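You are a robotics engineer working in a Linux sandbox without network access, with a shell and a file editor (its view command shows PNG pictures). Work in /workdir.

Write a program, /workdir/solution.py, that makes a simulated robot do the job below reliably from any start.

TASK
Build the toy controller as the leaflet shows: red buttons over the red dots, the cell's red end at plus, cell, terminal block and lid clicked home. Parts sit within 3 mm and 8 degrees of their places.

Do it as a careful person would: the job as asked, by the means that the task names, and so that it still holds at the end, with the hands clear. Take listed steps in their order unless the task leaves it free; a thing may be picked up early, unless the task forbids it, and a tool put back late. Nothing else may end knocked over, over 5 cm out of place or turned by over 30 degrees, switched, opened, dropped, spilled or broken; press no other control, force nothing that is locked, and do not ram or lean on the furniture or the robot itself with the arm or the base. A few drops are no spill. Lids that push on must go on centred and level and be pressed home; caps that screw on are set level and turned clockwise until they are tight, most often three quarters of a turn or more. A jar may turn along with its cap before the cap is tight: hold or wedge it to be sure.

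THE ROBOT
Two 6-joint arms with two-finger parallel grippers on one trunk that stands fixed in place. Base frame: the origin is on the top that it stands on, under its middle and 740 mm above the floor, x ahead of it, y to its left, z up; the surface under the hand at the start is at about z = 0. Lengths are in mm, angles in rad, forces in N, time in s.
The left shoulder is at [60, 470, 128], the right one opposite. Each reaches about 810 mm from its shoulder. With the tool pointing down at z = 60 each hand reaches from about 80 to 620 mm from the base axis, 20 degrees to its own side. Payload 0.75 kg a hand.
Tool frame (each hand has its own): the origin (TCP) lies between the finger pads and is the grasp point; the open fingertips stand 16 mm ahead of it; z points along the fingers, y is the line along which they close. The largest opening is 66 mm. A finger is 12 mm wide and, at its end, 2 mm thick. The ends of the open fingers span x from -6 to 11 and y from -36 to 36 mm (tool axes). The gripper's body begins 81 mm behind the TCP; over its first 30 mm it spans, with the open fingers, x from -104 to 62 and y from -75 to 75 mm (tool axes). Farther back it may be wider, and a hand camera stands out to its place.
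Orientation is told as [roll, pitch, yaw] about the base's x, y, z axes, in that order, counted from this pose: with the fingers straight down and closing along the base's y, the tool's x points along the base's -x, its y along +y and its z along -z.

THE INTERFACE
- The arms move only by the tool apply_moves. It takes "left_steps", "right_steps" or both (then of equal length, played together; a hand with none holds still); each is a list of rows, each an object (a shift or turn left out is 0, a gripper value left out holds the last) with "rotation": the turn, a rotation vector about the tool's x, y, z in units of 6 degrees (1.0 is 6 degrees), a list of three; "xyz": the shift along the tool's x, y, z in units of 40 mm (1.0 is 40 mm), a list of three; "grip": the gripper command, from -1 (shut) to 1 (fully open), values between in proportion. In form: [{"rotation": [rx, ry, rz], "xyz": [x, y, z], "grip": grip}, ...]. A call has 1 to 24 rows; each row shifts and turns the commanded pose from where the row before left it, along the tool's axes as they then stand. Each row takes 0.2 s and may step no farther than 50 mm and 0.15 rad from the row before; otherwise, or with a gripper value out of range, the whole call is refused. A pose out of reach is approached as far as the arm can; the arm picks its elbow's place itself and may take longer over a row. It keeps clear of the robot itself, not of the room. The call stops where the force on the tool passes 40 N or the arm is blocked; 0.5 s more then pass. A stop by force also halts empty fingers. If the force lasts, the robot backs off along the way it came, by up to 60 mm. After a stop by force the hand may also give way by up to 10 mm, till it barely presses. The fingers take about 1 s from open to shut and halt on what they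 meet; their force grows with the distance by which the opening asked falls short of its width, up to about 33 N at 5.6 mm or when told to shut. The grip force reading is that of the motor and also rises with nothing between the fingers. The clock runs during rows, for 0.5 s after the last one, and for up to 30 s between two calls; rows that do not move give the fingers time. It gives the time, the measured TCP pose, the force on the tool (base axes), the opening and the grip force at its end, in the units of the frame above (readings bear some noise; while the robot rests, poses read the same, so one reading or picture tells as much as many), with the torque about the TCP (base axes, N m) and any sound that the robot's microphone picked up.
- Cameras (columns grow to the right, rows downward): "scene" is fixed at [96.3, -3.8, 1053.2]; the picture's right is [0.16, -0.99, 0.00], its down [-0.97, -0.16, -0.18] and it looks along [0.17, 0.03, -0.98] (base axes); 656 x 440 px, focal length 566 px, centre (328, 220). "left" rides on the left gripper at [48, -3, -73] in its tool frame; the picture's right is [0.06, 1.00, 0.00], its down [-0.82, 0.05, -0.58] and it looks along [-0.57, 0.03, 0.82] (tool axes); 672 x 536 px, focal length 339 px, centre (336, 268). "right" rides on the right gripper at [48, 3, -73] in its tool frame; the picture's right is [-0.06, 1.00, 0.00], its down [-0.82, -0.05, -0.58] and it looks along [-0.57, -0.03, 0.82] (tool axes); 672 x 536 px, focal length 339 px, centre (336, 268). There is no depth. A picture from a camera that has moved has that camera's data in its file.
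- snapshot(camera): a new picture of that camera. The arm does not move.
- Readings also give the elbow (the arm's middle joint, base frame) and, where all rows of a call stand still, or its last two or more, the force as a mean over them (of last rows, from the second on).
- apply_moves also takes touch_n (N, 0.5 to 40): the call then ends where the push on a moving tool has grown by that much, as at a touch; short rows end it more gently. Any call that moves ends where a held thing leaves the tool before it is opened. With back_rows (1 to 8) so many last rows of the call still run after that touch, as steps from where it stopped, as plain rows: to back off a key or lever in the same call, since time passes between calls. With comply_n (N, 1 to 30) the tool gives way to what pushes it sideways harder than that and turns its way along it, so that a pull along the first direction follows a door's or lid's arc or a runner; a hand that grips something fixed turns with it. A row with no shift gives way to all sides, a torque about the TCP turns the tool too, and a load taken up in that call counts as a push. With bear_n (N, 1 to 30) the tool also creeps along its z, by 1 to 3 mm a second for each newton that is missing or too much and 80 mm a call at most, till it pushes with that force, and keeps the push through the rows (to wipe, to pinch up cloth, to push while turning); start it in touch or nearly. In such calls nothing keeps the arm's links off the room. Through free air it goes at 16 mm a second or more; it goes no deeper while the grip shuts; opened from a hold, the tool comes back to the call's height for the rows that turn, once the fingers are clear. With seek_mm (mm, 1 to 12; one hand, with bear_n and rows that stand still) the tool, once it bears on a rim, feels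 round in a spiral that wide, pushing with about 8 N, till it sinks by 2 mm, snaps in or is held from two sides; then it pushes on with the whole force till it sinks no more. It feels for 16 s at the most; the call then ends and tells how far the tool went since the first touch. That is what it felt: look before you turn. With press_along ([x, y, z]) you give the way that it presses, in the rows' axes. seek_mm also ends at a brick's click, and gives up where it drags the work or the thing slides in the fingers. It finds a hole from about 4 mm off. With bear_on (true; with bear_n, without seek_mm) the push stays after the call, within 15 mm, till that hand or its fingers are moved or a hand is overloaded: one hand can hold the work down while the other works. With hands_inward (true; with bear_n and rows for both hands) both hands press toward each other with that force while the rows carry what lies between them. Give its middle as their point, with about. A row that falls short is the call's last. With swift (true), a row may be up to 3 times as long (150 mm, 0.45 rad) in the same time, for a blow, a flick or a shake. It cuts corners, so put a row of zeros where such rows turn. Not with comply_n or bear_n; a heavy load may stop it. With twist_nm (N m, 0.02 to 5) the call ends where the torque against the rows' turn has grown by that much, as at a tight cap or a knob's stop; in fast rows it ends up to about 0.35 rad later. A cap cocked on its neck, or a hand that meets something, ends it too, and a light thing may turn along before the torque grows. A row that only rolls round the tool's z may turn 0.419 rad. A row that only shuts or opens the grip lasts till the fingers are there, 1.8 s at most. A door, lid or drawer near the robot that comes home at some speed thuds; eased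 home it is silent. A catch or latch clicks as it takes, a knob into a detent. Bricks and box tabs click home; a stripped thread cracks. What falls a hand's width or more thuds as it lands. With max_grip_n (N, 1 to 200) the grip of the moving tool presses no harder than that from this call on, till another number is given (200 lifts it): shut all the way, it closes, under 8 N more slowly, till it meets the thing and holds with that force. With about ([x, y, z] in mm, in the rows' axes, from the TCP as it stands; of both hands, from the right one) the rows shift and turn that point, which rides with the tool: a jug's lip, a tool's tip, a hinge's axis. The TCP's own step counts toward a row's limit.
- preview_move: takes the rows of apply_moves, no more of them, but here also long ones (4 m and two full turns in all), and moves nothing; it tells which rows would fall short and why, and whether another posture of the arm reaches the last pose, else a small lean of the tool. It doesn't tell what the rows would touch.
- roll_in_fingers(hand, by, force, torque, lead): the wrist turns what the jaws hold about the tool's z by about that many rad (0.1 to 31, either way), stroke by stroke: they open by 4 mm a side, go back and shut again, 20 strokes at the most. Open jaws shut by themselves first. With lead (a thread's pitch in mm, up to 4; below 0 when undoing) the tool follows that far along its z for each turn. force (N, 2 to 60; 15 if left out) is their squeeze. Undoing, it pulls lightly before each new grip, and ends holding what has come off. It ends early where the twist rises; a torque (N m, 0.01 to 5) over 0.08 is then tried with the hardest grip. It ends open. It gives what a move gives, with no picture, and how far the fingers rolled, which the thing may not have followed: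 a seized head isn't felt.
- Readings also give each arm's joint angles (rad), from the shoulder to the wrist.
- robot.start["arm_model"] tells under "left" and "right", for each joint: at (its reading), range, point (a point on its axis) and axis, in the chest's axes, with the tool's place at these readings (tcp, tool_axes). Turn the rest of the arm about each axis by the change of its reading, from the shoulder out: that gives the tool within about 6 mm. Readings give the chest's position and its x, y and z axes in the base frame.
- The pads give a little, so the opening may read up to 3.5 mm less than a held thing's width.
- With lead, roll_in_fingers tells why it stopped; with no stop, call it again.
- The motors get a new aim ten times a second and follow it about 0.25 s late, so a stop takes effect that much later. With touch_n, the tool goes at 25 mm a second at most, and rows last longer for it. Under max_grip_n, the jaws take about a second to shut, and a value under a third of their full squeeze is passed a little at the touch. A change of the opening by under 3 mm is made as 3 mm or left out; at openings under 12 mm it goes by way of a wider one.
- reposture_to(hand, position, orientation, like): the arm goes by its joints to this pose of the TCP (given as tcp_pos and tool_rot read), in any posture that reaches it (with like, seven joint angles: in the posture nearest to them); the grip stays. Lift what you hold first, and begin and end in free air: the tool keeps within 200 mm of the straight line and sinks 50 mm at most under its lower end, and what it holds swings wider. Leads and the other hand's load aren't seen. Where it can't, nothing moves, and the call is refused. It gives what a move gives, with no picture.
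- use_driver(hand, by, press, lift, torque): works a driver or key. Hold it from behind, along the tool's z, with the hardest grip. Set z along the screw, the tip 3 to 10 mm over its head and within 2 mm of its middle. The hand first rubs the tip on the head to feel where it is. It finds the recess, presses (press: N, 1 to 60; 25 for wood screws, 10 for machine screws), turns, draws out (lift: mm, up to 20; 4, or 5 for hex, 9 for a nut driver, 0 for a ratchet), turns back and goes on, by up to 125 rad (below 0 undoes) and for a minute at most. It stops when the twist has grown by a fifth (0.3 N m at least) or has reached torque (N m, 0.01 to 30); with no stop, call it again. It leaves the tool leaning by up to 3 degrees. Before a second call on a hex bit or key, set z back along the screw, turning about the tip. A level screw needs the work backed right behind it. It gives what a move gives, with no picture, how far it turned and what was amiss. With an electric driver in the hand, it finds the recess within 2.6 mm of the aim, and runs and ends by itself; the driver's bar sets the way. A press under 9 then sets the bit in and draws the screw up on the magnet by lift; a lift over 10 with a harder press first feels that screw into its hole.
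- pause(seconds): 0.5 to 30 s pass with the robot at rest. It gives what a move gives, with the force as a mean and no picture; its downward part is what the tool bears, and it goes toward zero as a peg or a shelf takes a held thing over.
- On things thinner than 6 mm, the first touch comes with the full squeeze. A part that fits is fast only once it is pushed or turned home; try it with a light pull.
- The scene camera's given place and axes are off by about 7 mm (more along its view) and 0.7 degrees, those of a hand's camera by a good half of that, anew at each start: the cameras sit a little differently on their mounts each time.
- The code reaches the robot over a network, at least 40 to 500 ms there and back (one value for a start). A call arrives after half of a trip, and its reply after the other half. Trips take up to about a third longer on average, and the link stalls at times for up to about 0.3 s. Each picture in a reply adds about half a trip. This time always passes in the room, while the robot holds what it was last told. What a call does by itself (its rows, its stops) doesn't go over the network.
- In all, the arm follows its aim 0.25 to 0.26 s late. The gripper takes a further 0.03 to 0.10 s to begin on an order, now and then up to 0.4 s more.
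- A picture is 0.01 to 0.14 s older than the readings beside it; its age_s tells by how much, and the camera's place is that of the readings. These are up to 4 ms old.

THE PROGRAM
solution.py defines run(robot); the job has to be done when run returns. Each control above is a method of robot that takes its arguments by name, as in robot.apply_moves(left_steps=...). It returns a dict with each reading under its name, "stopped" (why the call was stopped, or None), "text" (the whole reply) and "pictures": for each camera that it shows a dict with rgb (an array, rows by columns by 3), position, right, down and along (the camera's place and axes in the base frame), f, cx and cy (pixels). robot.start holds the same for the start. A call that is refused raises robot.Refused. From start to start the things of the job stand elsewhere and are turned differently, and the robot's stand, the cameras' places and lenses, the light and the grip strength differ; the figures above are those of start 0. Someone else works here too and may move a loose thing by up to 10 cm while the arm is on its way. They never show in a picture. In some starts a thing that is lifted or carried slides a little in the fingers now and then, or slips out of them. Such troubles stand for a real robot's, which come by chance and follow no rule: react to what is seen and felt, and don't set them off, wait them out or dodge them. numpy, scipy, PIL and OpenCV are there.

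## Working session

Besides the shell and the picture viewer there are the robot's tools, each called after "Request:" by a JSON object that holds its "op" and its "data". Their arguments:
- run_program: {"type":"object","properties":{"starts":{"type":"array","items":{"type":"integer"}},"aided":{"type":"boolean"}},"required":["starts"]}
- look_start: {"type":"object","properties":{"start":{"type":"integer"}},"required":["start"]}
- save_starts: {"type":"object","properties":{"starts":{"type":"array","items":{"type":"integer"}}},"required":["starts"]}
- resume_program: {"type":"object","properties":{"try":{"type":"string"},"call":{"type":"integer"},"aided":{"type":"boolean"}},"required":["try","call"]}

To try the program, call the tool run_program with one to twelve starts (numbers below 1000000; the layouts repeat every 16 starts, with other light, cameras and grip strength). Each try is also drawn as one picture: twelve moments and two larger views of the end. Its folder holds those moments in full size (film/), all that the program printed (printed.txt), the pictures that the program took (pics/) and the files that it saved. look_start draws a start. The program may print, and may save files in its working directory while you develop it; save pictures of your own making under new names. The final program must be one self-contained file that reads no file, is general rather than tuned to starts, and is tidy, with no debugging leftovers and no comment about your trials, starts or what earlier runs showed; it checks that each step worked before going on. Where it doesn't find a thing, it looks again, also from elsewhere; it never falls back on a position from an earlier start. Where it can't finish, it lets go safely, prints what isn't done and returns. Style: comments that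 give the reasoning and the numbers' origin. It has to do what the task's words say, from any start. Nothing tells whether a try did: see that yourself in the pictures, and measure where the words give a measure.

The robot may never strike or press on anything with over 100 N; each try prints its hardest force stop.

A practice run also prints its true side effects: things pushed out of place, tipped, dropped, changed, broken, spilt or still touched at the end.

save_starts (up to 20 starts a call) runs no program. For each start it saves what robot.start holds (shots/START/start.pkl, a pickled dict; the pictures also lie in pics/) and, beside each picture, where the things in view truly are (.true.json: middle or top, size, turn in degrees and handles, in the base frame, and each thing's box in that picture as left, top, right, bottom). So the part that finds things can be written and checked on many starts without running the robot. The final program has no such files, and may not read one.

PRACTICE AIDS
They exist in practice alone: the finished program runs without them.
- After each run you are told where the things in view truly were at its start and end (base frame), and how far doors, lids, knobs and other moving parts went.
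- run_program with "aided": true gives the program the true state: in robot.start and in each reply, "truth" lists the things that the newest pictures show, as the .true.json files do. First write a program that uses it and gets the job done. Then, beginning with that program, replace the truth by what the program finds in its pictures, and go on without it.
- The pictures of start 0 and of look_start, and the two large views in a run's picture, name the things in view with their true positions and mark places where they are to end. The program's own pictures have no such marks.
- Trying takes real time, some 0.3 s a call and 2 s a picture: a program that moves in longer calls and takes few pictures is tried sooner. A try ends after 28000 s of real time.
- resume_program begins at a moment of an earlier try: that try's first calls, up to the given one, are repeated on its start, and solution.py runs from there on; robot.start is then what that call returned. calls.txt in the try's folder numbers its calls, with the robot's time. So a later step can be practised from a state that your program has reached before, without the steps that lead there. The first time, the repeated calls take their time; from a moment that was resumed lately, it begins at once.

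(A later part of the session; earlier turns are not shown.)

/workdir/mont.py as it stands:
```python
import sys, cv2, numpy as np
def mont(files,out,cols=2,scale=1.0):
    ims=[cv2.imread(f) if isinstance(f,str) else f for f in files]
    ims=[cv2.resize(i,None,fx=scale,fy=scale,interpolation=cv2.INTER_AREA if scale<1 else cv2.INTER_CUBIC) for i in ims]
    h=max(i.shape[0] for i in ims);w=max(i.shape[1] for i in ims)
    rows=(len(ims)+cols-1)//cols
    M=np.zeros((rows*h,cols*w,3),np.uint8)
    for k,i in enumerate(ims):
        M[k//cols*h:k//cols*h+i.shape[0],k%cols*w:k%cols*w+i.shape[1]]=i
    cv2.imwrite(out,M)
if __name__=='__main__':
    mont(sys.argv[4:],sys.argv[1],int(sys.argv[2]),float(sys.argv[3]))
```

```bash
cd /workdir; cat src/f_arm.py src/g_plan.py
```

```text
# ----------------------------------------------------------------------------- one arm

class Trouble(Exception):
    """A step went wrong; the job looks again and takes that step afresh."""


def between(a, b, share):
    return nudged(a, share * difference(b, a))


def rows_needed(a, b, mm, rad):
    step = difference(b, a)
    return max(1, int(np.ceil(max(norm(step[:3]) / mm, norm(step[3:]) / rad))))


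class Arm:
    """Moves one hand to true poses, allowing for its joints' friction, and takes its pictures."""

    def __init__(self, robot, side):
        self.robot, self.side = robot, side
        self.calibration = Calibration(side)
        self.gains = np.ones(3, np.float32)
        self.held = None        # (part, its pose in the tool's frame)
        self.read(robot.start)
        self.aim, self.heading, self.in_step = self.q, np.zeros(6), False
        # Each joint comes to rest off its aim by: bias + give * load - friction * way it last went.
        self.lag_terms = np.c_[[0, 1, 1.5, 0, 0, 0], [0, 2.5, 2.4, 0, 2.3, 0], [5, 11, 8.8, 2.2, 3, 4.8]] / 1000
        self.lag_doubt = np.array([np.diag([0.003, 0.001, 0.3 * friction]) ** 2 for friction in self.lag_terms[:, 2]])

    def read(self, reply):
        """The joint angles and the tool's pose are read with independent noise, so both are used."""
        axes = Rotation.from_euler("xyz", reply[f"{self.side}_tool_rot"]).as_matrix() @ FINGERS_DOWN
        angles = np.delete(reply[f"{self.side}_joint angles"], 2) * JOINT_SIGN[self.side]
        other = solve_joints(self.side, pose(reply[f"{self.side}_tcp_pos"], axes))
        self.q = self.reading = np.where(abs(other - angles) < 0.01, (angles + other) / 2, angles)
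        self.opening, self.reply = reply[f"{self.side}_opening"], reply

    @property
    def tool(self):
        return self.calibration.tool(self.q)

    def lag_features(self, q, heading):
        return np.c_[np.ones(6), joint_loads(self.side, q), -heading]

    def lag(self, q, heading):
        return (self.lag_terms * self.lag_features(q, heading)).sum(1)

    def learn_lag(self, joints):
        features, surprise = self.lag_features(self.q, self.heading), self.q - self.aim - self.lag(self.q, self.heading)
        for j in np.nonzero(joints)[0]:
            spread = self.lag_doubt[j] @ features[j]
            gain = spread / (features[j] @ spread + 0.002 ** 2)
            self.lag_terms[j] += gain * surprise[j]
            self.lag_doubt[j] -= np.outer(gain, spread)

    def jump(self, q):
        """Goes to an absolute aim, which also tells us again what the robot's own aim is."""
        heading = np.sign(q - self.q)
        aim = q - self.lag(q, heading)
        T = chain(self.side, aim)[0]
        self.read(self.robot.reposture_to(
            hand=self.side, position=T[:3, 3].tolist(), like=np.insert(aim * JOINT_SIGN[self.side], 2, 0).tolist(),
            orientation=Rotation.from_matrix(T[:3, :3] @ FINGERS_DOWN).as_euler("xyz").tolist()))
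        self.aim, self.heading, self.in_step = aim, heading, not self.reply["stopped"]

    def follow(self, goals, opening=None, **options):
        """Passes through these joint readings, one a row. Gives why it stopped short, or None."""
        start, q, heading, aims = self.q, self.q, self.heading, [self.aim]
        unexplained = start - self.aim - self.lag(start, heading)
        for goal in goals:
            moves = abs(goal - q) > 0.0007
            heading, q = np.where(moves, np.sign(goal - q), heading), np.where(moves, goal, q)
            aims.append(q - self.lag(q, heading) - unexplained * np.exp(-((q - start) / 0.1) ** 2))
        rows, corners = [], [chain(self.side, aim)[0] for aim in aims]
        for a, b in zip(corners, corners[1:]):
            n = rows_needed(a, b, 49, 0.148)
            for k in range(n):
                step = inverse(between(a, b, k / n)) @ between(a, b, (k + 1) / n)
                rows.append({"xyz": (step[:3, 3] / 40).tolist(), "rotation": (rotvec(step[:3, :3]) / (6 * DEG)).tolist()})
        if opening is not None:
            rows[0]["grip"] = grip_value(opening)
        for k in range(0, len(rows), 24):
            self.read(self.robot.apply_moves(**{f"{self.side}_steps": rows[k:k + 24]}, **options))
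            short = [words for words in ("out of reach", "would meet") if words in self.reply["text"]]
            if self.reply["stopped"] or short:
                self.aim, self.heading, self.in_step = self.q, np.zeros(6), False
                return self.reply["stopped"] or short[0]
        self.aim, self.heading = aims[-1], heading
        if self.in_step and not options:
            self.learn_lag((abs(q - start) > 0.01) & (abs(self.q - q) < 0.02))
        return None

    def joints(self, tool):
        q = self.calibration.joints(tool)
        if np.isnan(q).any():
            raise Trouble("a pose is out of reach")
        return q

    def straight(self, start, goal, mm):
        n = rows_needed(start, goal, mm, 0.11)
        return [self.joints(between(start, goal, (k + 1) / n)) for k in range(n)]

    def grip(self, opening):
        self.read(self.robot.apply_moves(**{f"{self.side}_steps": [{"grip": grip_value(opening)}]}))

    def find_fingertips(self, pictures):
        """Corrects the camera's mount. In the mean of several pictures only the fingers stay sharp."""
        nominal = NOMINAL_EYE[self.side]
        self.calibration.mount = shifted(nominal, -fingertip_shift(np.mean(pictures, 0, np.float32), nominal))
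        self.calibration.set(self.calibration.errors)

    def look(self):
        picture = self.robot.snapshot(camera=self.side)["pictures"][self.side]
        told = solve_joints(self.side, pose(picture["position"], np.c_[picture["right"], picture["down"], picture["along"]])
                            @ inverse(NOMINAL_EYE[self.side]))
        reading = np.where(abs(told - self.reading) < 0.01, (told + self.reading) / 2, self.reading)
        rgb = np.asarray(picture["rgb"], np.float32)
        camera, doubt = self.calibration.predict(reading)
        fingers = render(Model(finger_faces(self.opening, 85)), inverse(self.calibration.eye))[0] > 0
        usable = ~grow(fingers, 4)
        mat = bare_mat(rgb, ~grow(fingers, 10), camera, min(doubt, 30))
        if mat.sum() > 4000:
            self.gains = MAT_COLOUR / np.median(rgb[mat], 0)
        found = camera_from_grid(rgb, ~grow(~mat, 3), camera, doubt > 2)
        rgb, self.q = rgb * self.gains, reading
        if found:
            measured, covariance = found
            if doubt > 4:
                shift = squares_off(rgb, measured)
            else:
                shift = np.round((camera[:3, 3] - measured[:3, 3]) / GRID_PITCH) * GRID_PITCH * [1, 1, 0]
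            if shift is not None and norm(measured[:3, 3] + shift - camera[:3, 3]) < 3 + 3 * doubt:
                camera = shifted(measured, shift)
                self.calibration.learn(reading, camera, covariance)
                self.q = self.joints(camera @ inverse(self.calibration.eye))
        view = View(camera, rgb, usable)
        view.doubt = self.calibration.predict(reading)[1]
        return view


def grip_value(opening):
    return float(np.clip(2 * opening / WIDE_OPEN - 1, -1, 1))


# ----------------------------------------------------------------------------- room for the hand

def finger_points():
    """Points on both fingers: their place with the jaws shut, and their share of the way out."""
    points = []
    for back in (0, 3, 7, 12, 18, 25, 33, 42, 52, 64, 78):
        x0, x1, thick = finger_section(TIP - back)
        for x, s in itertools.product(np.linspace(x0, x1, 4 if back < 20 else 3), (-1, 1)):
            points += [(x, s * thick, TIP - back, s, 1), (x, s * thick / 2, TIP - back, s, 0.5)]
            if back < 10:
                points.append((x, s * 1.5, TIP - back, s, 0))
    return np.array(points, np.float32)


FINGER_POINTS = finger_points()
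# The underside of the gripper's body with the camera, and its sides up toward the wrist.
BODY_POINTS = np.array(
    [(x, y, -81) for x in np.linspace(-104, 30, 9) for y in np.linspace(-75, 75, 9) if x > -50 or abs(y) < 60]
    + [(x, y, z) for x in (46, 62) for y in (-25, 0, 25) for z in (-78, -111)]
    + [(x, y, z) for x, y in ((-104, 0), (60, 0), (0, -75), (0, 75)) for z in (-111, -150)], np.float32)
GAP = 4.5       # between each open finger and the part; the hand arrives within about 2 mm


class Room:
    """Heights of all that the hand must keep clear of, widened for the fingers and for the body."""

    def __init__(self, heights, margin=1):
        self.heights, self.for_fingers, self.for_body = heights, widen(heights, margin), widen(heights, margin + 9)

    def over(self, tools, points, heights):
        placed = points @ tools[:, :3, :3].astype(np.float32).swapaxes(1, 2) + tools[:, None, :3, 3].astype(np.float32)
        return (placed[..., 2] - height_at(heights, placed)).min(1)

    def clearance(self, tools, widths, gap=GAP):
        """How far each tool pose may sink before it touches; the body is given 7 mm more."""
        fingers = np.tile(FINGER_POINTS[:, :3], (len(tools), 1, 1))
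        fingers[..., 1] += FINGER_POINTS[:, 3] * (np.reshape(widths, (-1, 1)) / 2 + gap * FINGER_POINTS[:, 4])
        return np.minimum(self.over(tools, fingers, self.for_fingers), self.over(tools, BODY_POINTS, self.for_body) - 7)


def strain(arm, tools):
    """A cost that grows toward the joints' limits, where the arm is least exact; infinite beyond."""
    q = arm.calibration.rough_joints(tools)
    spare = np.nan_to_num(np.minimum(q - JOINT_LOW, JOINT_HIGH - q), nan=-1)
    cost = np.exp(-abs(spare) / [0.1, 0.1, 0.2, 0.1, 0.05, 0.15]).sum(-1) + 2 * np.exp(-abs(spare[..., 4] + q[..., 4]) / 0.4)
    return np.where((spare > 0).all(-1), cost, np.inf)


def raised(tools, by):
    return tools + pose(by * UP) - np.eye(4)


# ----------------------------------------------------------------------------- grasps

class Grasps:
    """The ways to hold a kind of part: tool poses in the part's frame, with widths and costs."""

    def __init__(self, pairs):
        """Each pair of faces is (frame, width, half length, half height); the jaws close along its y."""
        rows = []
        for frame, width, half_x, half_z in pairs:
            face = np.array([(x, 0, z) for x in np.arange(0.5 - half_x, half_x) for z in np.arange(0.5 - half_z, half_z)])
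            slides = (0, -0.4 * half_x, 0.4 * half_x) if half_x > 10 else (0,)
            for angle, turn, depth, slide in itertools.product(np.arange(36) * 10 * DEG, (0, np.pi), (-1.5, 0, 1.5, 3, 4.5), slides):
                tool = pose([slide, 0, 0], ry(angle) @ rz(turn)) @ pose([-TIP_MIDDLE, 0, depth - TIP])
                x, _, z = apply(inverse(tool), face).T
                # The fingers must have a hold even if they come 1.5 mm short.
                held = (z < TIP - 1.5) & (x > finger_section(z)[0]) & (x < finger_section(z)[1])
                if held.sum() >= 15:
                    cost = 22 / held.sum() + 0.05 * abs(face[held, 0].mean()) + 0.03 * abs(slide) + 0.004 * width
                    rows.append((frame @ tool, width, cost))
        self.tools, self.widths, self.costs = (np.array(column) for column in zip(*rows))


ACROSS, LENGTHWISE, FROM_TOP = np.eye(4), pose(axes=rz(QUARTER)), pose(axes=rx(QUARTER))
# Round things touch the fingers along a line, taken as a strip 4 mm wide. No finger goes on a button.
GRASPS = {SWITCH: Grasps([(ACROSS, 9.7, 14, 8), (LENGTHWISE, 27.8, 5, 8)]),
          TERMINAL: Grasps([(ACROSS, 10.8, 11, 7.5), (LENGTHWISE, 21.8, 5.5, 7.5), (FROM_TOP, 14.8, 11, 5.5)]),
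          PAD: Grasps([(ACROSS, 13, 11, 4), (LENGTHWISE, 22, 6.5, 4)]),
          CELL: Grasps([(ACROSS, 14.1, 15, 2)]),
          LID: Grasps([(pose([0, 0, 7.25], rz(k * 15 * DEG)), 21.8, 2, 7) for k in range(12)])}
HOVER = 45.0
STOP_COST = 1.5
# How a part may be put down on the way, and the extra cost where it is apt to topple or roll.
PUT_DOWN = {SWITCH: zip(ON_ANY_FACE, (0, 0, 0, 1, 1)), TERMINAL: zip(ON_ANY_FACE, (0, 0, 0, 1, 1, 0)),
            PAD: [(rx(QUARTER), 0), (rx(-QUARTER), 0), (rx(np.pi), 0), (np.eye(3), 3)], CELL: [(np.eye(3), 3)], LID: []}
PUT_DOWN = {kind: list(ways) for kind, ways in PUT_DOWN.items()}


def grasp_costs(kind, poses, arms, room, tilt_weight):
    """cost[pose, arm, grasp] of having the hand on a part that lies at one of these poses."""
    grasps = GRASPS[kind]
    costs = np.full((len(poses), len(arms), len(grasps.tools)), np.inf)
    for row, where in zip(costs, poses):
        tools = where @ grasps.tools
        tilt = np.arccos(np.clip(-tools[:, 2, 2], -1, 1))
        few = np.nonzero((tilt < 56 * DEG) & (abs(tools[:, 2, 1]) < 0.65))[0]
        reach = np.array([np.maximum(strain(arm, tools[few]), strain(arm, raised(tools[few], HOVER))) for arm in arms])
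        reached = np.isfinite(reach).any(0)
        few, reach = few[reached], reach[:, reached]
        if len(few):
            clear = room.clearance(tools[few], grasps.widths[few])
            cost = tilt_weight * (tilt[few] / (40 * DEG)) ** 2 + 3 * np.exp(-np.maximum(clear, -5) / 1.2)
            row[:, few] = reach + np.where(clear > -1, cost + 2 * abs(tools[few, 2, 1]), np.inf)
    return costs


def free_spots(room, part):
    """Bare, level spots for putting a part down: some near it, some before the housing for both hands."""
    spots = [(x, -112) for x in range(-105, 106, 35)]
    spots += sorted(itertools.product((-300, -255, -210, -165, 160, 210, 260, 300), (-45, 20, 90, 130)),
                    key=lambda spot: norm(spot - (part.where[:2, 3] + [0, 30]) / 2))
    disc = np.array(list(itertools.product(range(-26, 27, 2), repeat=2)))
    disc = disc[norm(disc) < 27]
    level = [(*spot, height_at(room.heights, np.array(spot))) for spot in spots
             if np.ptp(height_at(room.heights, spot + disc)) < 0.5]
    return [spot for spot in level if spot[1] < MAT_Y[0]] + [spot for spot in level if spot[1] > MAT_Y[0]][:4]


class Plan:
    """The next carry of a part: with which arm and grasp, and to which pose (a place's, or a stop's)."""

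    def __init__(self, cost, part, arm, grasp, goal, place=None):
        self.cost, self.part, self.arm, self.goal, self.place = cost, part, arm, goal, place
        self.grasp, self.tool, self.width = grasp, GRASPS[part.kind].tools[grasp], GRASPS[part.kind].widths[grasp]


def plan_carry(part, places, arms, room, with_stops):
    """The cheapest way to any of the places: straight there, or by stops that turn the part or hand it over."""
    kind = part.kind
    goals = [(place, way) for place in places for way in place.ways]
    taking = grasp_costs(kind, [part.where], arms, room, 0.3)[0] + GRASPS[kind].costs + part.grudge(arms)
    fitting = grasp_costs(kind, [way for _, way in goals], arms, room, 1.2)
    onward, targets = fitting, goals
    if with_stops and PUT_DOWN[kind]:
        stops, extra = zip(*[(pose([x, y, z - (kind.edges @ rest[2]).min()], rz(k * 30 * DEG) @ rest), cost)
                             for x, y, z in free_spots(room, part) for rest, cost in PUT_DOWN[kind] for k in range(12)])
        at_stops = grasp_costs(kind, stops, arms, room, 0.3)
        for _ in range(3):
            rest_of_way = (at_stops + GRASPS[kind].costs + onward.min(0)).min((1, 2)) + extra + STOP_COST
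            onward = np.concatenate([fitting, at_stops + rest_of_way[:, None, None]])
        targets = goals + [(None, stop) for stop in stops]
    total = taking + onward
    target, arm, grasp = np.unravel_index(total.argmin(), total.shape)
    return Plan(total.min(), part, arms[arm], grasp, targets[target][1], targets[target][0])


# ----------------------------------------------------------------------------- the places

class Place:
    """Where a part belongs. Its underside meets the rim `depth` over its seat; it is let go `short` of it."""

    def __init__(self, name, kind, seat, depth, short=0.0, clicks=False):
        self.name, self.kind, self.seat, self.depth, self.short, self.clicks = name, kind, seat, depth, short, clicks
        self.turns = [np.eye(4)] + [pose(axes=rz(np.pi))] * (kind in (LID, PAD))
        self.ways = [raised(seat, short) @ turn for turn in self.turns]


LID_SEAT = pose([0, 0, WALL_TOP + 3])
BUTTON_TOP = FLOOR + 18.4
SIDES = ["left"] * 4 + ["right"] * 4
SWITCH_PLACES = [Place(f"{side} switch {k % 4 + 1}", SWITCH, arm @ pose([23, 0, FLOOR + 7.9]), POCKET_TOP - FLOOR)
                 for k, (side, arm) in enumerate(zip(SIDES, ARMS_OF_CROSSES))]
PAD_PLACES = [Place(f"{side} key pad {k % 4 + 1}", PAD, arm @ pose([30, 0, BUTTON_TOP + 16], rz(QUARTER)), 10.8, 1.5)
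              for k, (side, arm) in enumerate(zip(SIDES, ARMS_OF_CROSSES))]
# The leaflet's steps. The cell is let go early, since the fingers would meet the rails of its holder.
STEPS = [[Place("cell", CELL, pose([0, -24, FLOOR + 7]), 10.8, 4.0, clicks=True)],
         [Place("terminal block", TERMINAL, pose([0, 24, FLOOR + 7.4]), 5.0, clicks=True)],
         SWITCH_PLACES[:4], SWITCH_PLACES[4:], [Place("lid", LID, LID_SEAT, 4.0, clicks=True)],
         PAD_PLACES[:4], PAD_PLACES[4:]]
```

```bash
cd /workdir; cat src/h_job.py dev/logger.py dev/run.py dev/short.py lib0.py
```

```text
# ----------------------------------------------------------------------------- the job

def tilt_of(T):
    return np.arccos(np.clip(abs(T[2, 2]), 0, 1))


def nearest_way(kind, where, to):
    """Of the poses that look the same as `where`, the one most like `to`."""
    if kind is CELL:
        local = where[:3, :3].T @ to[:3, 2]
        return where @ pose(axes=rx(np.arctan2(-local[1], local[2])))
    ways = [where] + [where @ pose(axes=rz(np.pi))] * (kind in (LID, PAD))
    return min(ways, key=lambda way: norm(difference(way, to)[3:]))


class Job:
    def __init__(self, robot):
        self.robot, self.scene = robot, Scene()
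        self.arms = [Arm(robot, side) for side in SHOULDER]
        self.working = None
        self.housing = np.eye(4)

    # ------------------------------------------------------------------------- getting about

    def parking(self, arm):
        """Out of the other arm's way, high over its own end of the table."""
        s = np.sign(SHOULDER[arm.side][1])
        return solve_joints(arm.side, pose([300, 400 * s, 150], rz(-0.28 * s) @ FINGERS_DOWN))

    def park(self):
        if self.working:
            self.travel(self.working, self.working.calibration.tool(self.parking(self.working)))
            self.working = None

    def move(self, arm, goals, opening=None, **options):
        why = arm.follow(goals, opening, **options)
        if why:
            raise Trouble(f"the {arm.side} arm stopped: {why}")

    def slide(self, arm, goal, mm=8, opening=None):
        self.move(arm, arm.straight(arm.tool, goal, mm), opening)

    def travel(self, arm, goal, opening=None):
        """Turns the joints evenly to the goal, lifting the hand wherever it would pass too low."""
        if self.working not in (None, arm):
            self.park()
        self.working = arm
        if not arm.in_step:
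            arm.jump(arm.q)
        start, end = arm.q, arm.joints(goal)
        n = int(max(abs(end - start).max() / 0.12, norm((goal - arm.tool)[:3, 3]) / 38)) + 1
        path = np.array([arm.calibration.tool(start + (end - start) * k / n) for k in range(n + 1)])
        room = Room(self.scene.heights(arm.held and arm.held[0]), 8)
        clear = room.clearance(path, max(arm.opening, opening or 0), 0)
        if arm.held:
            clear = np.minimum(clear, room.over(path, apply(arm.held[1], arm.held[0].kind.edges), room.for_fingers))
        # A short hop needs no more room than it has at its ends.
        lifts = np.clip((20 if n > 2 else min(20, clear[0], clear[-1])) - clear, 0, 150)
        lifts = np.max([np.r_[lifts[1:], 0], lifts, np.r_[0, lifts[:-1]]], 0)
        lifts = (lifts - 12 * abs(np.arange(n + 1) - np.arange(n + 1)[:, None])).max(1)
        poses = [raised(T, lift) for T, lift in zip(path, lifts)][int(lifts[0] < 2):]
        poses += [raised(goal, lift) for lift in np.arange(lifts[-1] - 12, 2, -12)]
        goals = [np.clip(q, JOINT_LOW - 0.1, JOINT_HIGH + 0.03) for q in map(arm.calibration.joints, poses) if np.isfinite(q).all()]
        # The last row is short, so that the soft arm doesn't swing past its goal.
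        before = goals.pop(-2 if lifts[-1] == 0 and len(goals) > 1 else -1) if goals else start
        self.move(arm, (goals[:-1] if lifts[-1] == 0 else goals) + [before, end + 0.2 * (before - end), end], opening)

    def viewpoint(self, arm, point, distance, sight=-UP):
        """A tool pose from which the camera sees the point, clear of the fingers, and its cost."""
        room, options = Room(self.scene.heights(), 8), []
        axes = np.array([rz(k * 15 * DEG) @ ry(pitch * DEG) @ FINGERS_DOWN for k in range(24) for pitch in range(-45, 46, 15)])
        for share, row in itertools.product((1, 0.8, 1.2), (140, 60, 210)):
            ray = rays([(CENTRE[0], row)])[0]
            line = axes @ arm.calibration.eye[:3, :3] @ (ray / norm(ray))
            tools = np.tile(np.eye(4), (len(axes), 1, 1))
            tools[:, :3, :3], tools[:, :3, 3] = axes, point - share * distance * line - axes @ arm.calibration.eye[:3, 3]
            turning = np.nan_to_num(abs(arm.calibration.rough_joints(tools) - arm.q).max(1))
            cost = strain(arm, tools) + 4 * (1 - line @ sight) + 0.4 * turning + 2 * abs(share - 1) + abs(row - 140) / 200
            cost[room.clearance(tools, WIDE_OPEN, 0) < 25] = np.inf
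            options.append((cost.min(), tools[cost.argmin()]))
        return min(options, key=lambda option: option[0])

    def look_at(self, arms, point, distance, sight=-UP, focus=None):
        options = [(*self.viewpoint(arm, np.array(point, float), distance, sight), arm) for arm in arms]
        cost, tool, arm = min(options, key=lambda option: option[0] + (option[2] is not self.working))
        if not np.isfinite(cost):
            return None
        self.travel(arm, tool, WIDE_OPEN)
        view = arm.look()
        if view.doubt < 4:
            self.scene.update(view, focus)
        return view

    def survey(self, arm, round_=0):
        """Looks over this arm's half of the table; each round does so from other places."""
        s = -np.sign(SHOULDER[arm.side][1])
        shift = rz(2.4 * round_) @ [40.0 * min(round_, 1), 0, 0]
        for x, y in ((150, -80), (320, -70), (330, 60), (180, 50), (310, 180), (170, 190), (20, 170)):
            self.look_at([arm], np.array([s * x, y, 15]) + shift, 250 - 20 * (round_ % 3), rot(shift / 150) @ -UP)

    def get_bearings(self, arm):
        """Looks at the housing from all round till the arm knows where it stands."""
        s = -np.sign(SHOULDER[arm.side][1])
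        for k in range(12):
            self.look_at([arm], [s * (20 + 50 * (k % 2)), 20 * (k % 3) - 10 * (k // 3), 15], 250 - 12 * (k // 2))
            if len(arm.calibration.sightings) >= 2:
                return
        raise Trouble(f"the {arm.side} hand's camera doesn't find the housing")

    # ------------------------------------------------------------------------- taking and putting

    def choose(self, places):
        kind = places[0].kind
        rooms = {part: Room(self.scene.heights(part)) for part in self.scene.loose(kind)}
        plans = [plan_carry(part, places, self.arms, room, False) for part, room in rooms.items()]
        for plan in plans:
            plan.cost += 2 * max(0, 0.8 - plan.part.merit) + 0.3 * (plan.arm is not self.working)
        if min(plan.cost for plan in plans) > 2.8:
            def handiness(part):
                taking = grasp_costs(kind, [part.where], self.arms, rooms[part], 0.3)[0] + part.grudge(self.arms)
                return taking.min() + 2 * (part.where[2, 2] < 0.7) + 2 * max(0, 0.8 - part.merit) - 2 * part.on_its_way
            part = min(rooms, key=handiness)
            plans.append(plan_carry(part, places, self.arms, rooms[part], True))
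        return min(plans, key=lambda plan: plan.cost)

    def approach(self, plan):
        """Hovers over the part and looks. Gives the tool's pose for the grasp, or None if the part isn't as thought."""
        arm, old = plan.arm, plan.part
        self.travel(arm, raised(old.where @ plan.tool, HOVER), plan.width + 2 * GAP + 8)
        view = arm.look()
        self.scene.update(view, old)
        if old in self.scene.parts:
            old.failures.append((arm, old.where @ plan.tool))
            return None
        for part in self.scene.loose(old.kind):
            where = nearest_way(old.kind, part.where, old.where)
            change = difference(where, old.where)
            if norm(change[:3]) < 9 and norm(change[3:]) < 12 * DEG:
                part.where, plan.part = where, part
                tool = where @ plan.tool
                if Room(self.scene.heights(part)).clearance(tool[None], plan.width)[0] > -1.5:
                    return tool
        return None

    def take(self, plan, tool):
        arm, part = plan.arm, plan.part
        # The fingers come in along the faces that they are to hold.
        way_in = UP - tool[:3, 1] * tool[2, 1]
        over = shifted(tool, 22 * way_in)
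        self.move(arm, arm.straight(arm.tool, over, 12) + arm.straight(over, shifted(tool, 9 * way_in), 7), plan.width + 2 * GAP)
        self.slide(arm, tool, 4)
        tip = pose([TIP_MIDDLE, 0, TIP])
        if norm((arm.tool @ tip - tool @ tip)[:3, 3]) > 1.8:
            self.move(arm, [arm.joints(tool)])
        miss = (arm.tool @ tip - tool @ tip)[:3, 3]
        note("take", part.kind.name, miss)
        if miss[2] > 4:
            raise Trouble(f"the fingers don't get down beside the {part.kind.name}")
        arm.grip(0)
        note("opening", arm.opening, plan.width, arm.reply[f"{arm.side}_grasp_force"])
        if not plan.width - 4.5 < arm.opening < plan.width + 2:
            arm.grip(plan.width + 2 * GAP)
            raise Trouble(f"the fingers don't hold the {part.kind.name} as they should")
        # The jaws have centred the part between them and squared it to their faces.
        in_hand = inverse(arm.tool) @ part.where
        planned = inverse(plan.tool)
        arm.held = part, pose([in_hand[0, 3], planned[1, 3], in_hand[2, 3]], planned[:3, :3])
        self.slide(arm, shifted(arm.tool, 24 * way_in), 8)

    def see_held(self, arm, view):
        """Measures how the part sits in the fingers, where it may have slid; gives its pose."""
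        part, in_hand = arm.held
        tool = view.camera @ inverse(arm.calibration.eye)
        where = fit(part.kind.model, tool @ in_hand, [view], [3, 0.5, 3, 0.02, 0.2, 0.02], (5, 4, 3, 2, 2, 1, 1, 0, 0), tool[:3, :3])
        note("held", difference(inverse(tool) @ where, in_hand) * [1, 1, 1, 57, 57, 57], misfit(part.kind.model, where, view))
        arm.held = part, inverse(tool) @ where
        return where

    def let_go(self, arm, width):
        part, in_hand = arm.held
        part.where, part.views, arm.held = arm.tool @ in_hand, [], None
        arm.grip(width + 2 * GAP)
        self.slide(arm, raised(arm.tool, HOVER), 12)

    def put_down(self, plan):
        arm, part = plan.arm, plan.part
        self.travel(arm, raised(plan.goal, 22) @ inverse(arm.held[1]))
        self.see_held(arm, arm.look())
        goal = plan.goal @ inverse(arm.held[1])
        self.slide(arm, raised(goal, 7), 8)
        self.slide(arm, raised(goal, -0.5), 3)
        note("put down", (arm.tool @ arm.held[1] - plan.goal)[:3, 3])
        self.let_go(arm, plan.width)
        part.where, part.on_its_way = plan.goal, True

    def seat_in_view(self, place, view, *hiding):
        """Where the view shows the place's seat to be, going by the walls round it."""
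        if place.kind is LID:
            return self.housing @ place.seat
        model, where = (LID.model, self.lid) if place.kind is PAD else (HOUSING, self.housing)
        frame = LID_SEAT if place.kind is PAD else np.eye(4)
        middle = apply(inverse(frame), place.seat[:3, 3]) * [1, 1, 0] + UP * (0 if place.kind is PAD else POCKET_TOP)
        near = moved([face for face in model.faces if norm(face[0].mean(0) - middle) < 48], pose(-middle))
        fitted = [(part.kind.model, part.where) for part in self.scene.parts if part.place and part.kind is not LID
                  and (part.kind is PAD) == (place.kind is PAD)]
        found = fit(Model(near), where @ pose(middle), [view.without(*hiding, *fitted)], [1, 1, 0.5, 0.003, 0.003, 0.005], (2, 1, 1, 0))
        note("fixture", difference(found, where @ pose(middle)) * [1, 1, 1, 57, 57, 57], view.doubt)
        return found @ pose(-middle) @ inverse(frame) @ place.seat

    def insert(self, plan):
        """Lines the part up over its place by eye, a little lower each time, and sets it in."""
        arm, part, place = plan.arm, plan.part, plan.place
        turn = inverse(raised(place.seat, place.short)) @ plan.goal
        low = place.depth + 3
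        high = max(low + 10, WALL_TOP + 6 - place.seat[2, 3] - part.kind.edges[:, 2].min())
        self.travel(arm, raised(place.seat @ turn, high) @ inverse(arm.held[1]))
        for k in range(7):
            view = arm.look()
            where = self.see_held(arm, view)
            seat = nearest_way(part.kind, self.seat_in_view(place, view, (part.kind.model, where)), where)
            foot = part.kind.edges[part.kind.edges[:, 2] < part.kind.edges[:, 2].min() + 0.3]
            miss = abs(apply(where, foot) - apply(seat, foot))[:, :2].max()
            note("align", k, difference(where, seat) * [1, 1, 1, 57, 57, 57], miss)
            tool = seat @ inverse(arm.held[1])
            if k and miss < 0.7 + 0.1 * k:
                break
            self.slide(arm, raised(tool, low), 6)
        drop = (where - seat)[2, 3] - place.short
        bottom = raised(arm.tool, -drop)
        self.slide(arm, raised(bottom, -2.0 * (place.short == 0)), 3)
        note("down", (arm.tool - bottom)[:3, 3], arm.reply[f"{arm.side}_ft_force"])
        self.let_go(arm, plan.width)
        view = arm.look()
        seat = nearest_way(part.kind, self.seat_in_view(place, view, (part.kind.model, seat)), where)
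        part.where = fit(part.kind.model, seat, [view], [1, 1, 3, 0.1, 0.1, 0.05], (3, 2, 2, 1, 1, 0))
        note("RESULT", place.name, difference(part.where, seat) * [1, 1, 1, 57, 57, 57], misfit(part.kind.model, part.where, view))
        part.place = place
        if place.clicks:
            self.press(arm, part)
        if part.kind is LID:
            self.lid = nearest_way(LID, part.where, LID_SEAT)

    def press(self, arm, part):
        top = part.where[:3, 3] + UP * part.kind.model.points[:, 2].max()
        tools = np.array([pose(top, rz(k * QUARTER) @ FINGERS_DOWN) @ pose([-TIP_MIDDLE, 0, -TIP]) for k in range(4)])
        costs = [strain(a, tools) + 0.3 * (a is not arm) + 0.1 * np.nan_to_num(abs(a.calibration.rough_joints(tools) - a.q).max(1)) for a in self.arms]
        a, k = np.unravel_index(np.argmin(costs), (2, 4))
        arm, tool = self.arms[a], tools[k]
        self.travel(arm, raised(tool, 20), 0)
        arm.look()
        self.slide(arm, tool, 5)
        start = arm.q
        for force in (8, 15, 25, 30):
            arm.read(self.robot.apply_moves(**{f"{arm.side}_steps": [{}] * 10}, bear_n=force))
            note("PRESS", force, difference(arm.tool @ pose([TIP_MIDDLE, 0, TIP]), tool @ pose([TIP_MIDDLE, 0, TIP])) * [1, 1, 1, 57, 57, 57], arm.reply["text"])
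            if "click" in arm.reply["text"]:
                break
        arm.jump(arm.joints(raised(tool, 40)))
        arm.grip(40)
        view = arm.look()
        part.where = fit(part.kind.model, part.where, [view], [1, 1, 3, 0.1, 0.1, 0.05], (3, 2, 2, 1, 1, 0))
        note("PRESSED", difference(part.where, nearest_way(part.kind, part.place.seat, part.where)) * [1, 1, 1, 57, 57, 57], arm.reply.get("truth"))

    def work(self):
        for arm in self.arms:
            arm.find_fingertips([self.robot.start["pictures"][arm.side]["rgb"]])
            arm.jump(self.parking(arm))
        for arm in self.arms[::-1]:
            self.get_bearings(arm)
            self.survey(arm)
        note("found", [(p.kind.name, p.where[:3, 3].round().tolist()) for p in self.scene.parts])
        for step in STEPS:
            for attempt in range(6 * len(step) + 6):
                places = [place for place in step if not any(part.place is place for part in self.scene.parts)]
                if not places:
                    break
                if not self.scene.loose(step[0].kind):
                    self.survey(self.arms[step[0].kind is PAD], attempt + 1)
                    continue
                plan = self.choose(places)
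                note("PLAN", plan.part.kind.name, plan.part.where[:3, 3], plan.arm.side, plan.place and plan.place.name, plan.cost, plan.arm.reply["t"])
                if not np.isfinite(plan.cost):
                    break
                tool = self.approach(plan)
                if tool is None:
                    continue
                self.take(plan, tool)
                (self.insert if plan.place else self.put_down)(plan)
        self.park()
import pickle,time,traceback
np.set_printoptions(suppress=True,linewidth=200,precision=2)
LOG=[]
class Spy:
    def __init__(s,robot): s._r=robot;s.start=robot.start;s.Refused=robot.Refused;LOG.append(('start',{},robot.start))
    def __getattr__(s,name):
        def call(**k):
            r=getattr(s._r,name)(**k);LOG.append((name,k,r));return r
        return call
def save_log():
    pickle.dump(LOG,open('log.pkl','wb'))
_out=open('debug.txt','w',buffering=1);_print=print
def print(*a,**k): _print(*a,**k,file=_out)
def note(*a): print(*[round(float(x),2) if isinstance(x,(float,np.floating)) else x for x in a])
_look=Arm.look
def look(self):
    n=len(self.calibration.sightings);pred=self.calibration.predict(self.reading)[0];v=_look(self);good=len(self.calibration.sightings)>n
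    print('   look #%d'%sum(e[0]=='snapshot' for e in LOG),self.side,'grid' if good else 'NOGRID',difference(v.camera,pred)[:3],'call',sum(e[0] not in('view','start') for e in LOG),'cpu %.0f'%time.process_time())
    LOG.append(('view',dict(side=self.side,tag=('look',),camera=v.camera,gains=self.gains,good=good,opening=self.opening,eye=self.calibration.eye,base=self.calibration.base,q=self.q,held=self.held and (self.held[0].kind.name,self.held[1])),{}))
    return v
Arm.look=look
def run(robot):
    t0=time.time()
    try: Job(Spy(robot)).work()
    except Exception: traceback.print_exc();traceback.print_exc(file=_out)
    save_log();_print('wall %.0f cpu %.0f'%(time.time()-t0,time.process_time()))
STEPS[:]=STEPS[:2]+[STEPS[2][:2]]
import pickle,time,glob,json,sys,os
for _n in sorted(glob.glob('/workdir/src/[a-y]_*.py')): exec(compile(open(_n).read(),_n,'exec'))
from mont import mont
np.set_printoptions(suppress=True,linewidth=200,precision=2)
def outline(im,model,M,s,win,col=(0,255,0)):
    sh=render(model,M,win,s)[0];e=(sh!=np.roll(sh,1,0))|(sh!=np.roll(sh,1,1));im[e]=col;return im
def zoom(rgb,win,s,gain=None):
    c=crop(rgb,win).astype(np.float32);g=gain or 235/np.percentile(c,99)
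    return cv2.resize(np.clip(c*g,0,255).astype(np.uint8)[...,::-1].copy(),None,fx=s,fy=s,interpolation=cv2.INTER_CUBIC)
def scatter(series,xl,yl,title='',size=(600,420)):
    im=np.full((size[1],size[0],3),255,np.uint8)
    P=lambda x,y:(int((x-xl[0])/(xl[1]-xl[0])*size[0]),int((yl[1]-y)/(yl[1]-yl[0])*size[1]))
    for lim,hor in((xl,0),(yl,1)):
        st=10**np.floor(np.log10((lim[1]-lim[0])/2.5));st*=2 if (lim[1]-lim[0])/st>12 else 1
        for v in np.arange(np.ceil(lim[0]/st)*st,lim[1],st):
            a,b=(P(xl[0],v),P(xl[1],v)) if hor else (P(v,yl[0]),P(v,yl[1]));cv2.line(im,a,b,(120,)*3 if abs(v)<1e-9 else (225,)*3);cv2.putText(im,'%g'%round(v,6),(a[0]+2,a[1]-3),0,.4,(0,0,0))
    for x,y,c,m in series:
        for a,b in zip(x,y):
            if np.isfinite(a+b): cv2.circle(im,P(a,b),2,c,-1) if m=='.' else cv2.drawMarker(im,P(a,b),c,cv2.MARKER_TILTED_CROSS,7)
    cv2.putText(im,title,(60,16),0,.55,(0,0,0));return im
```

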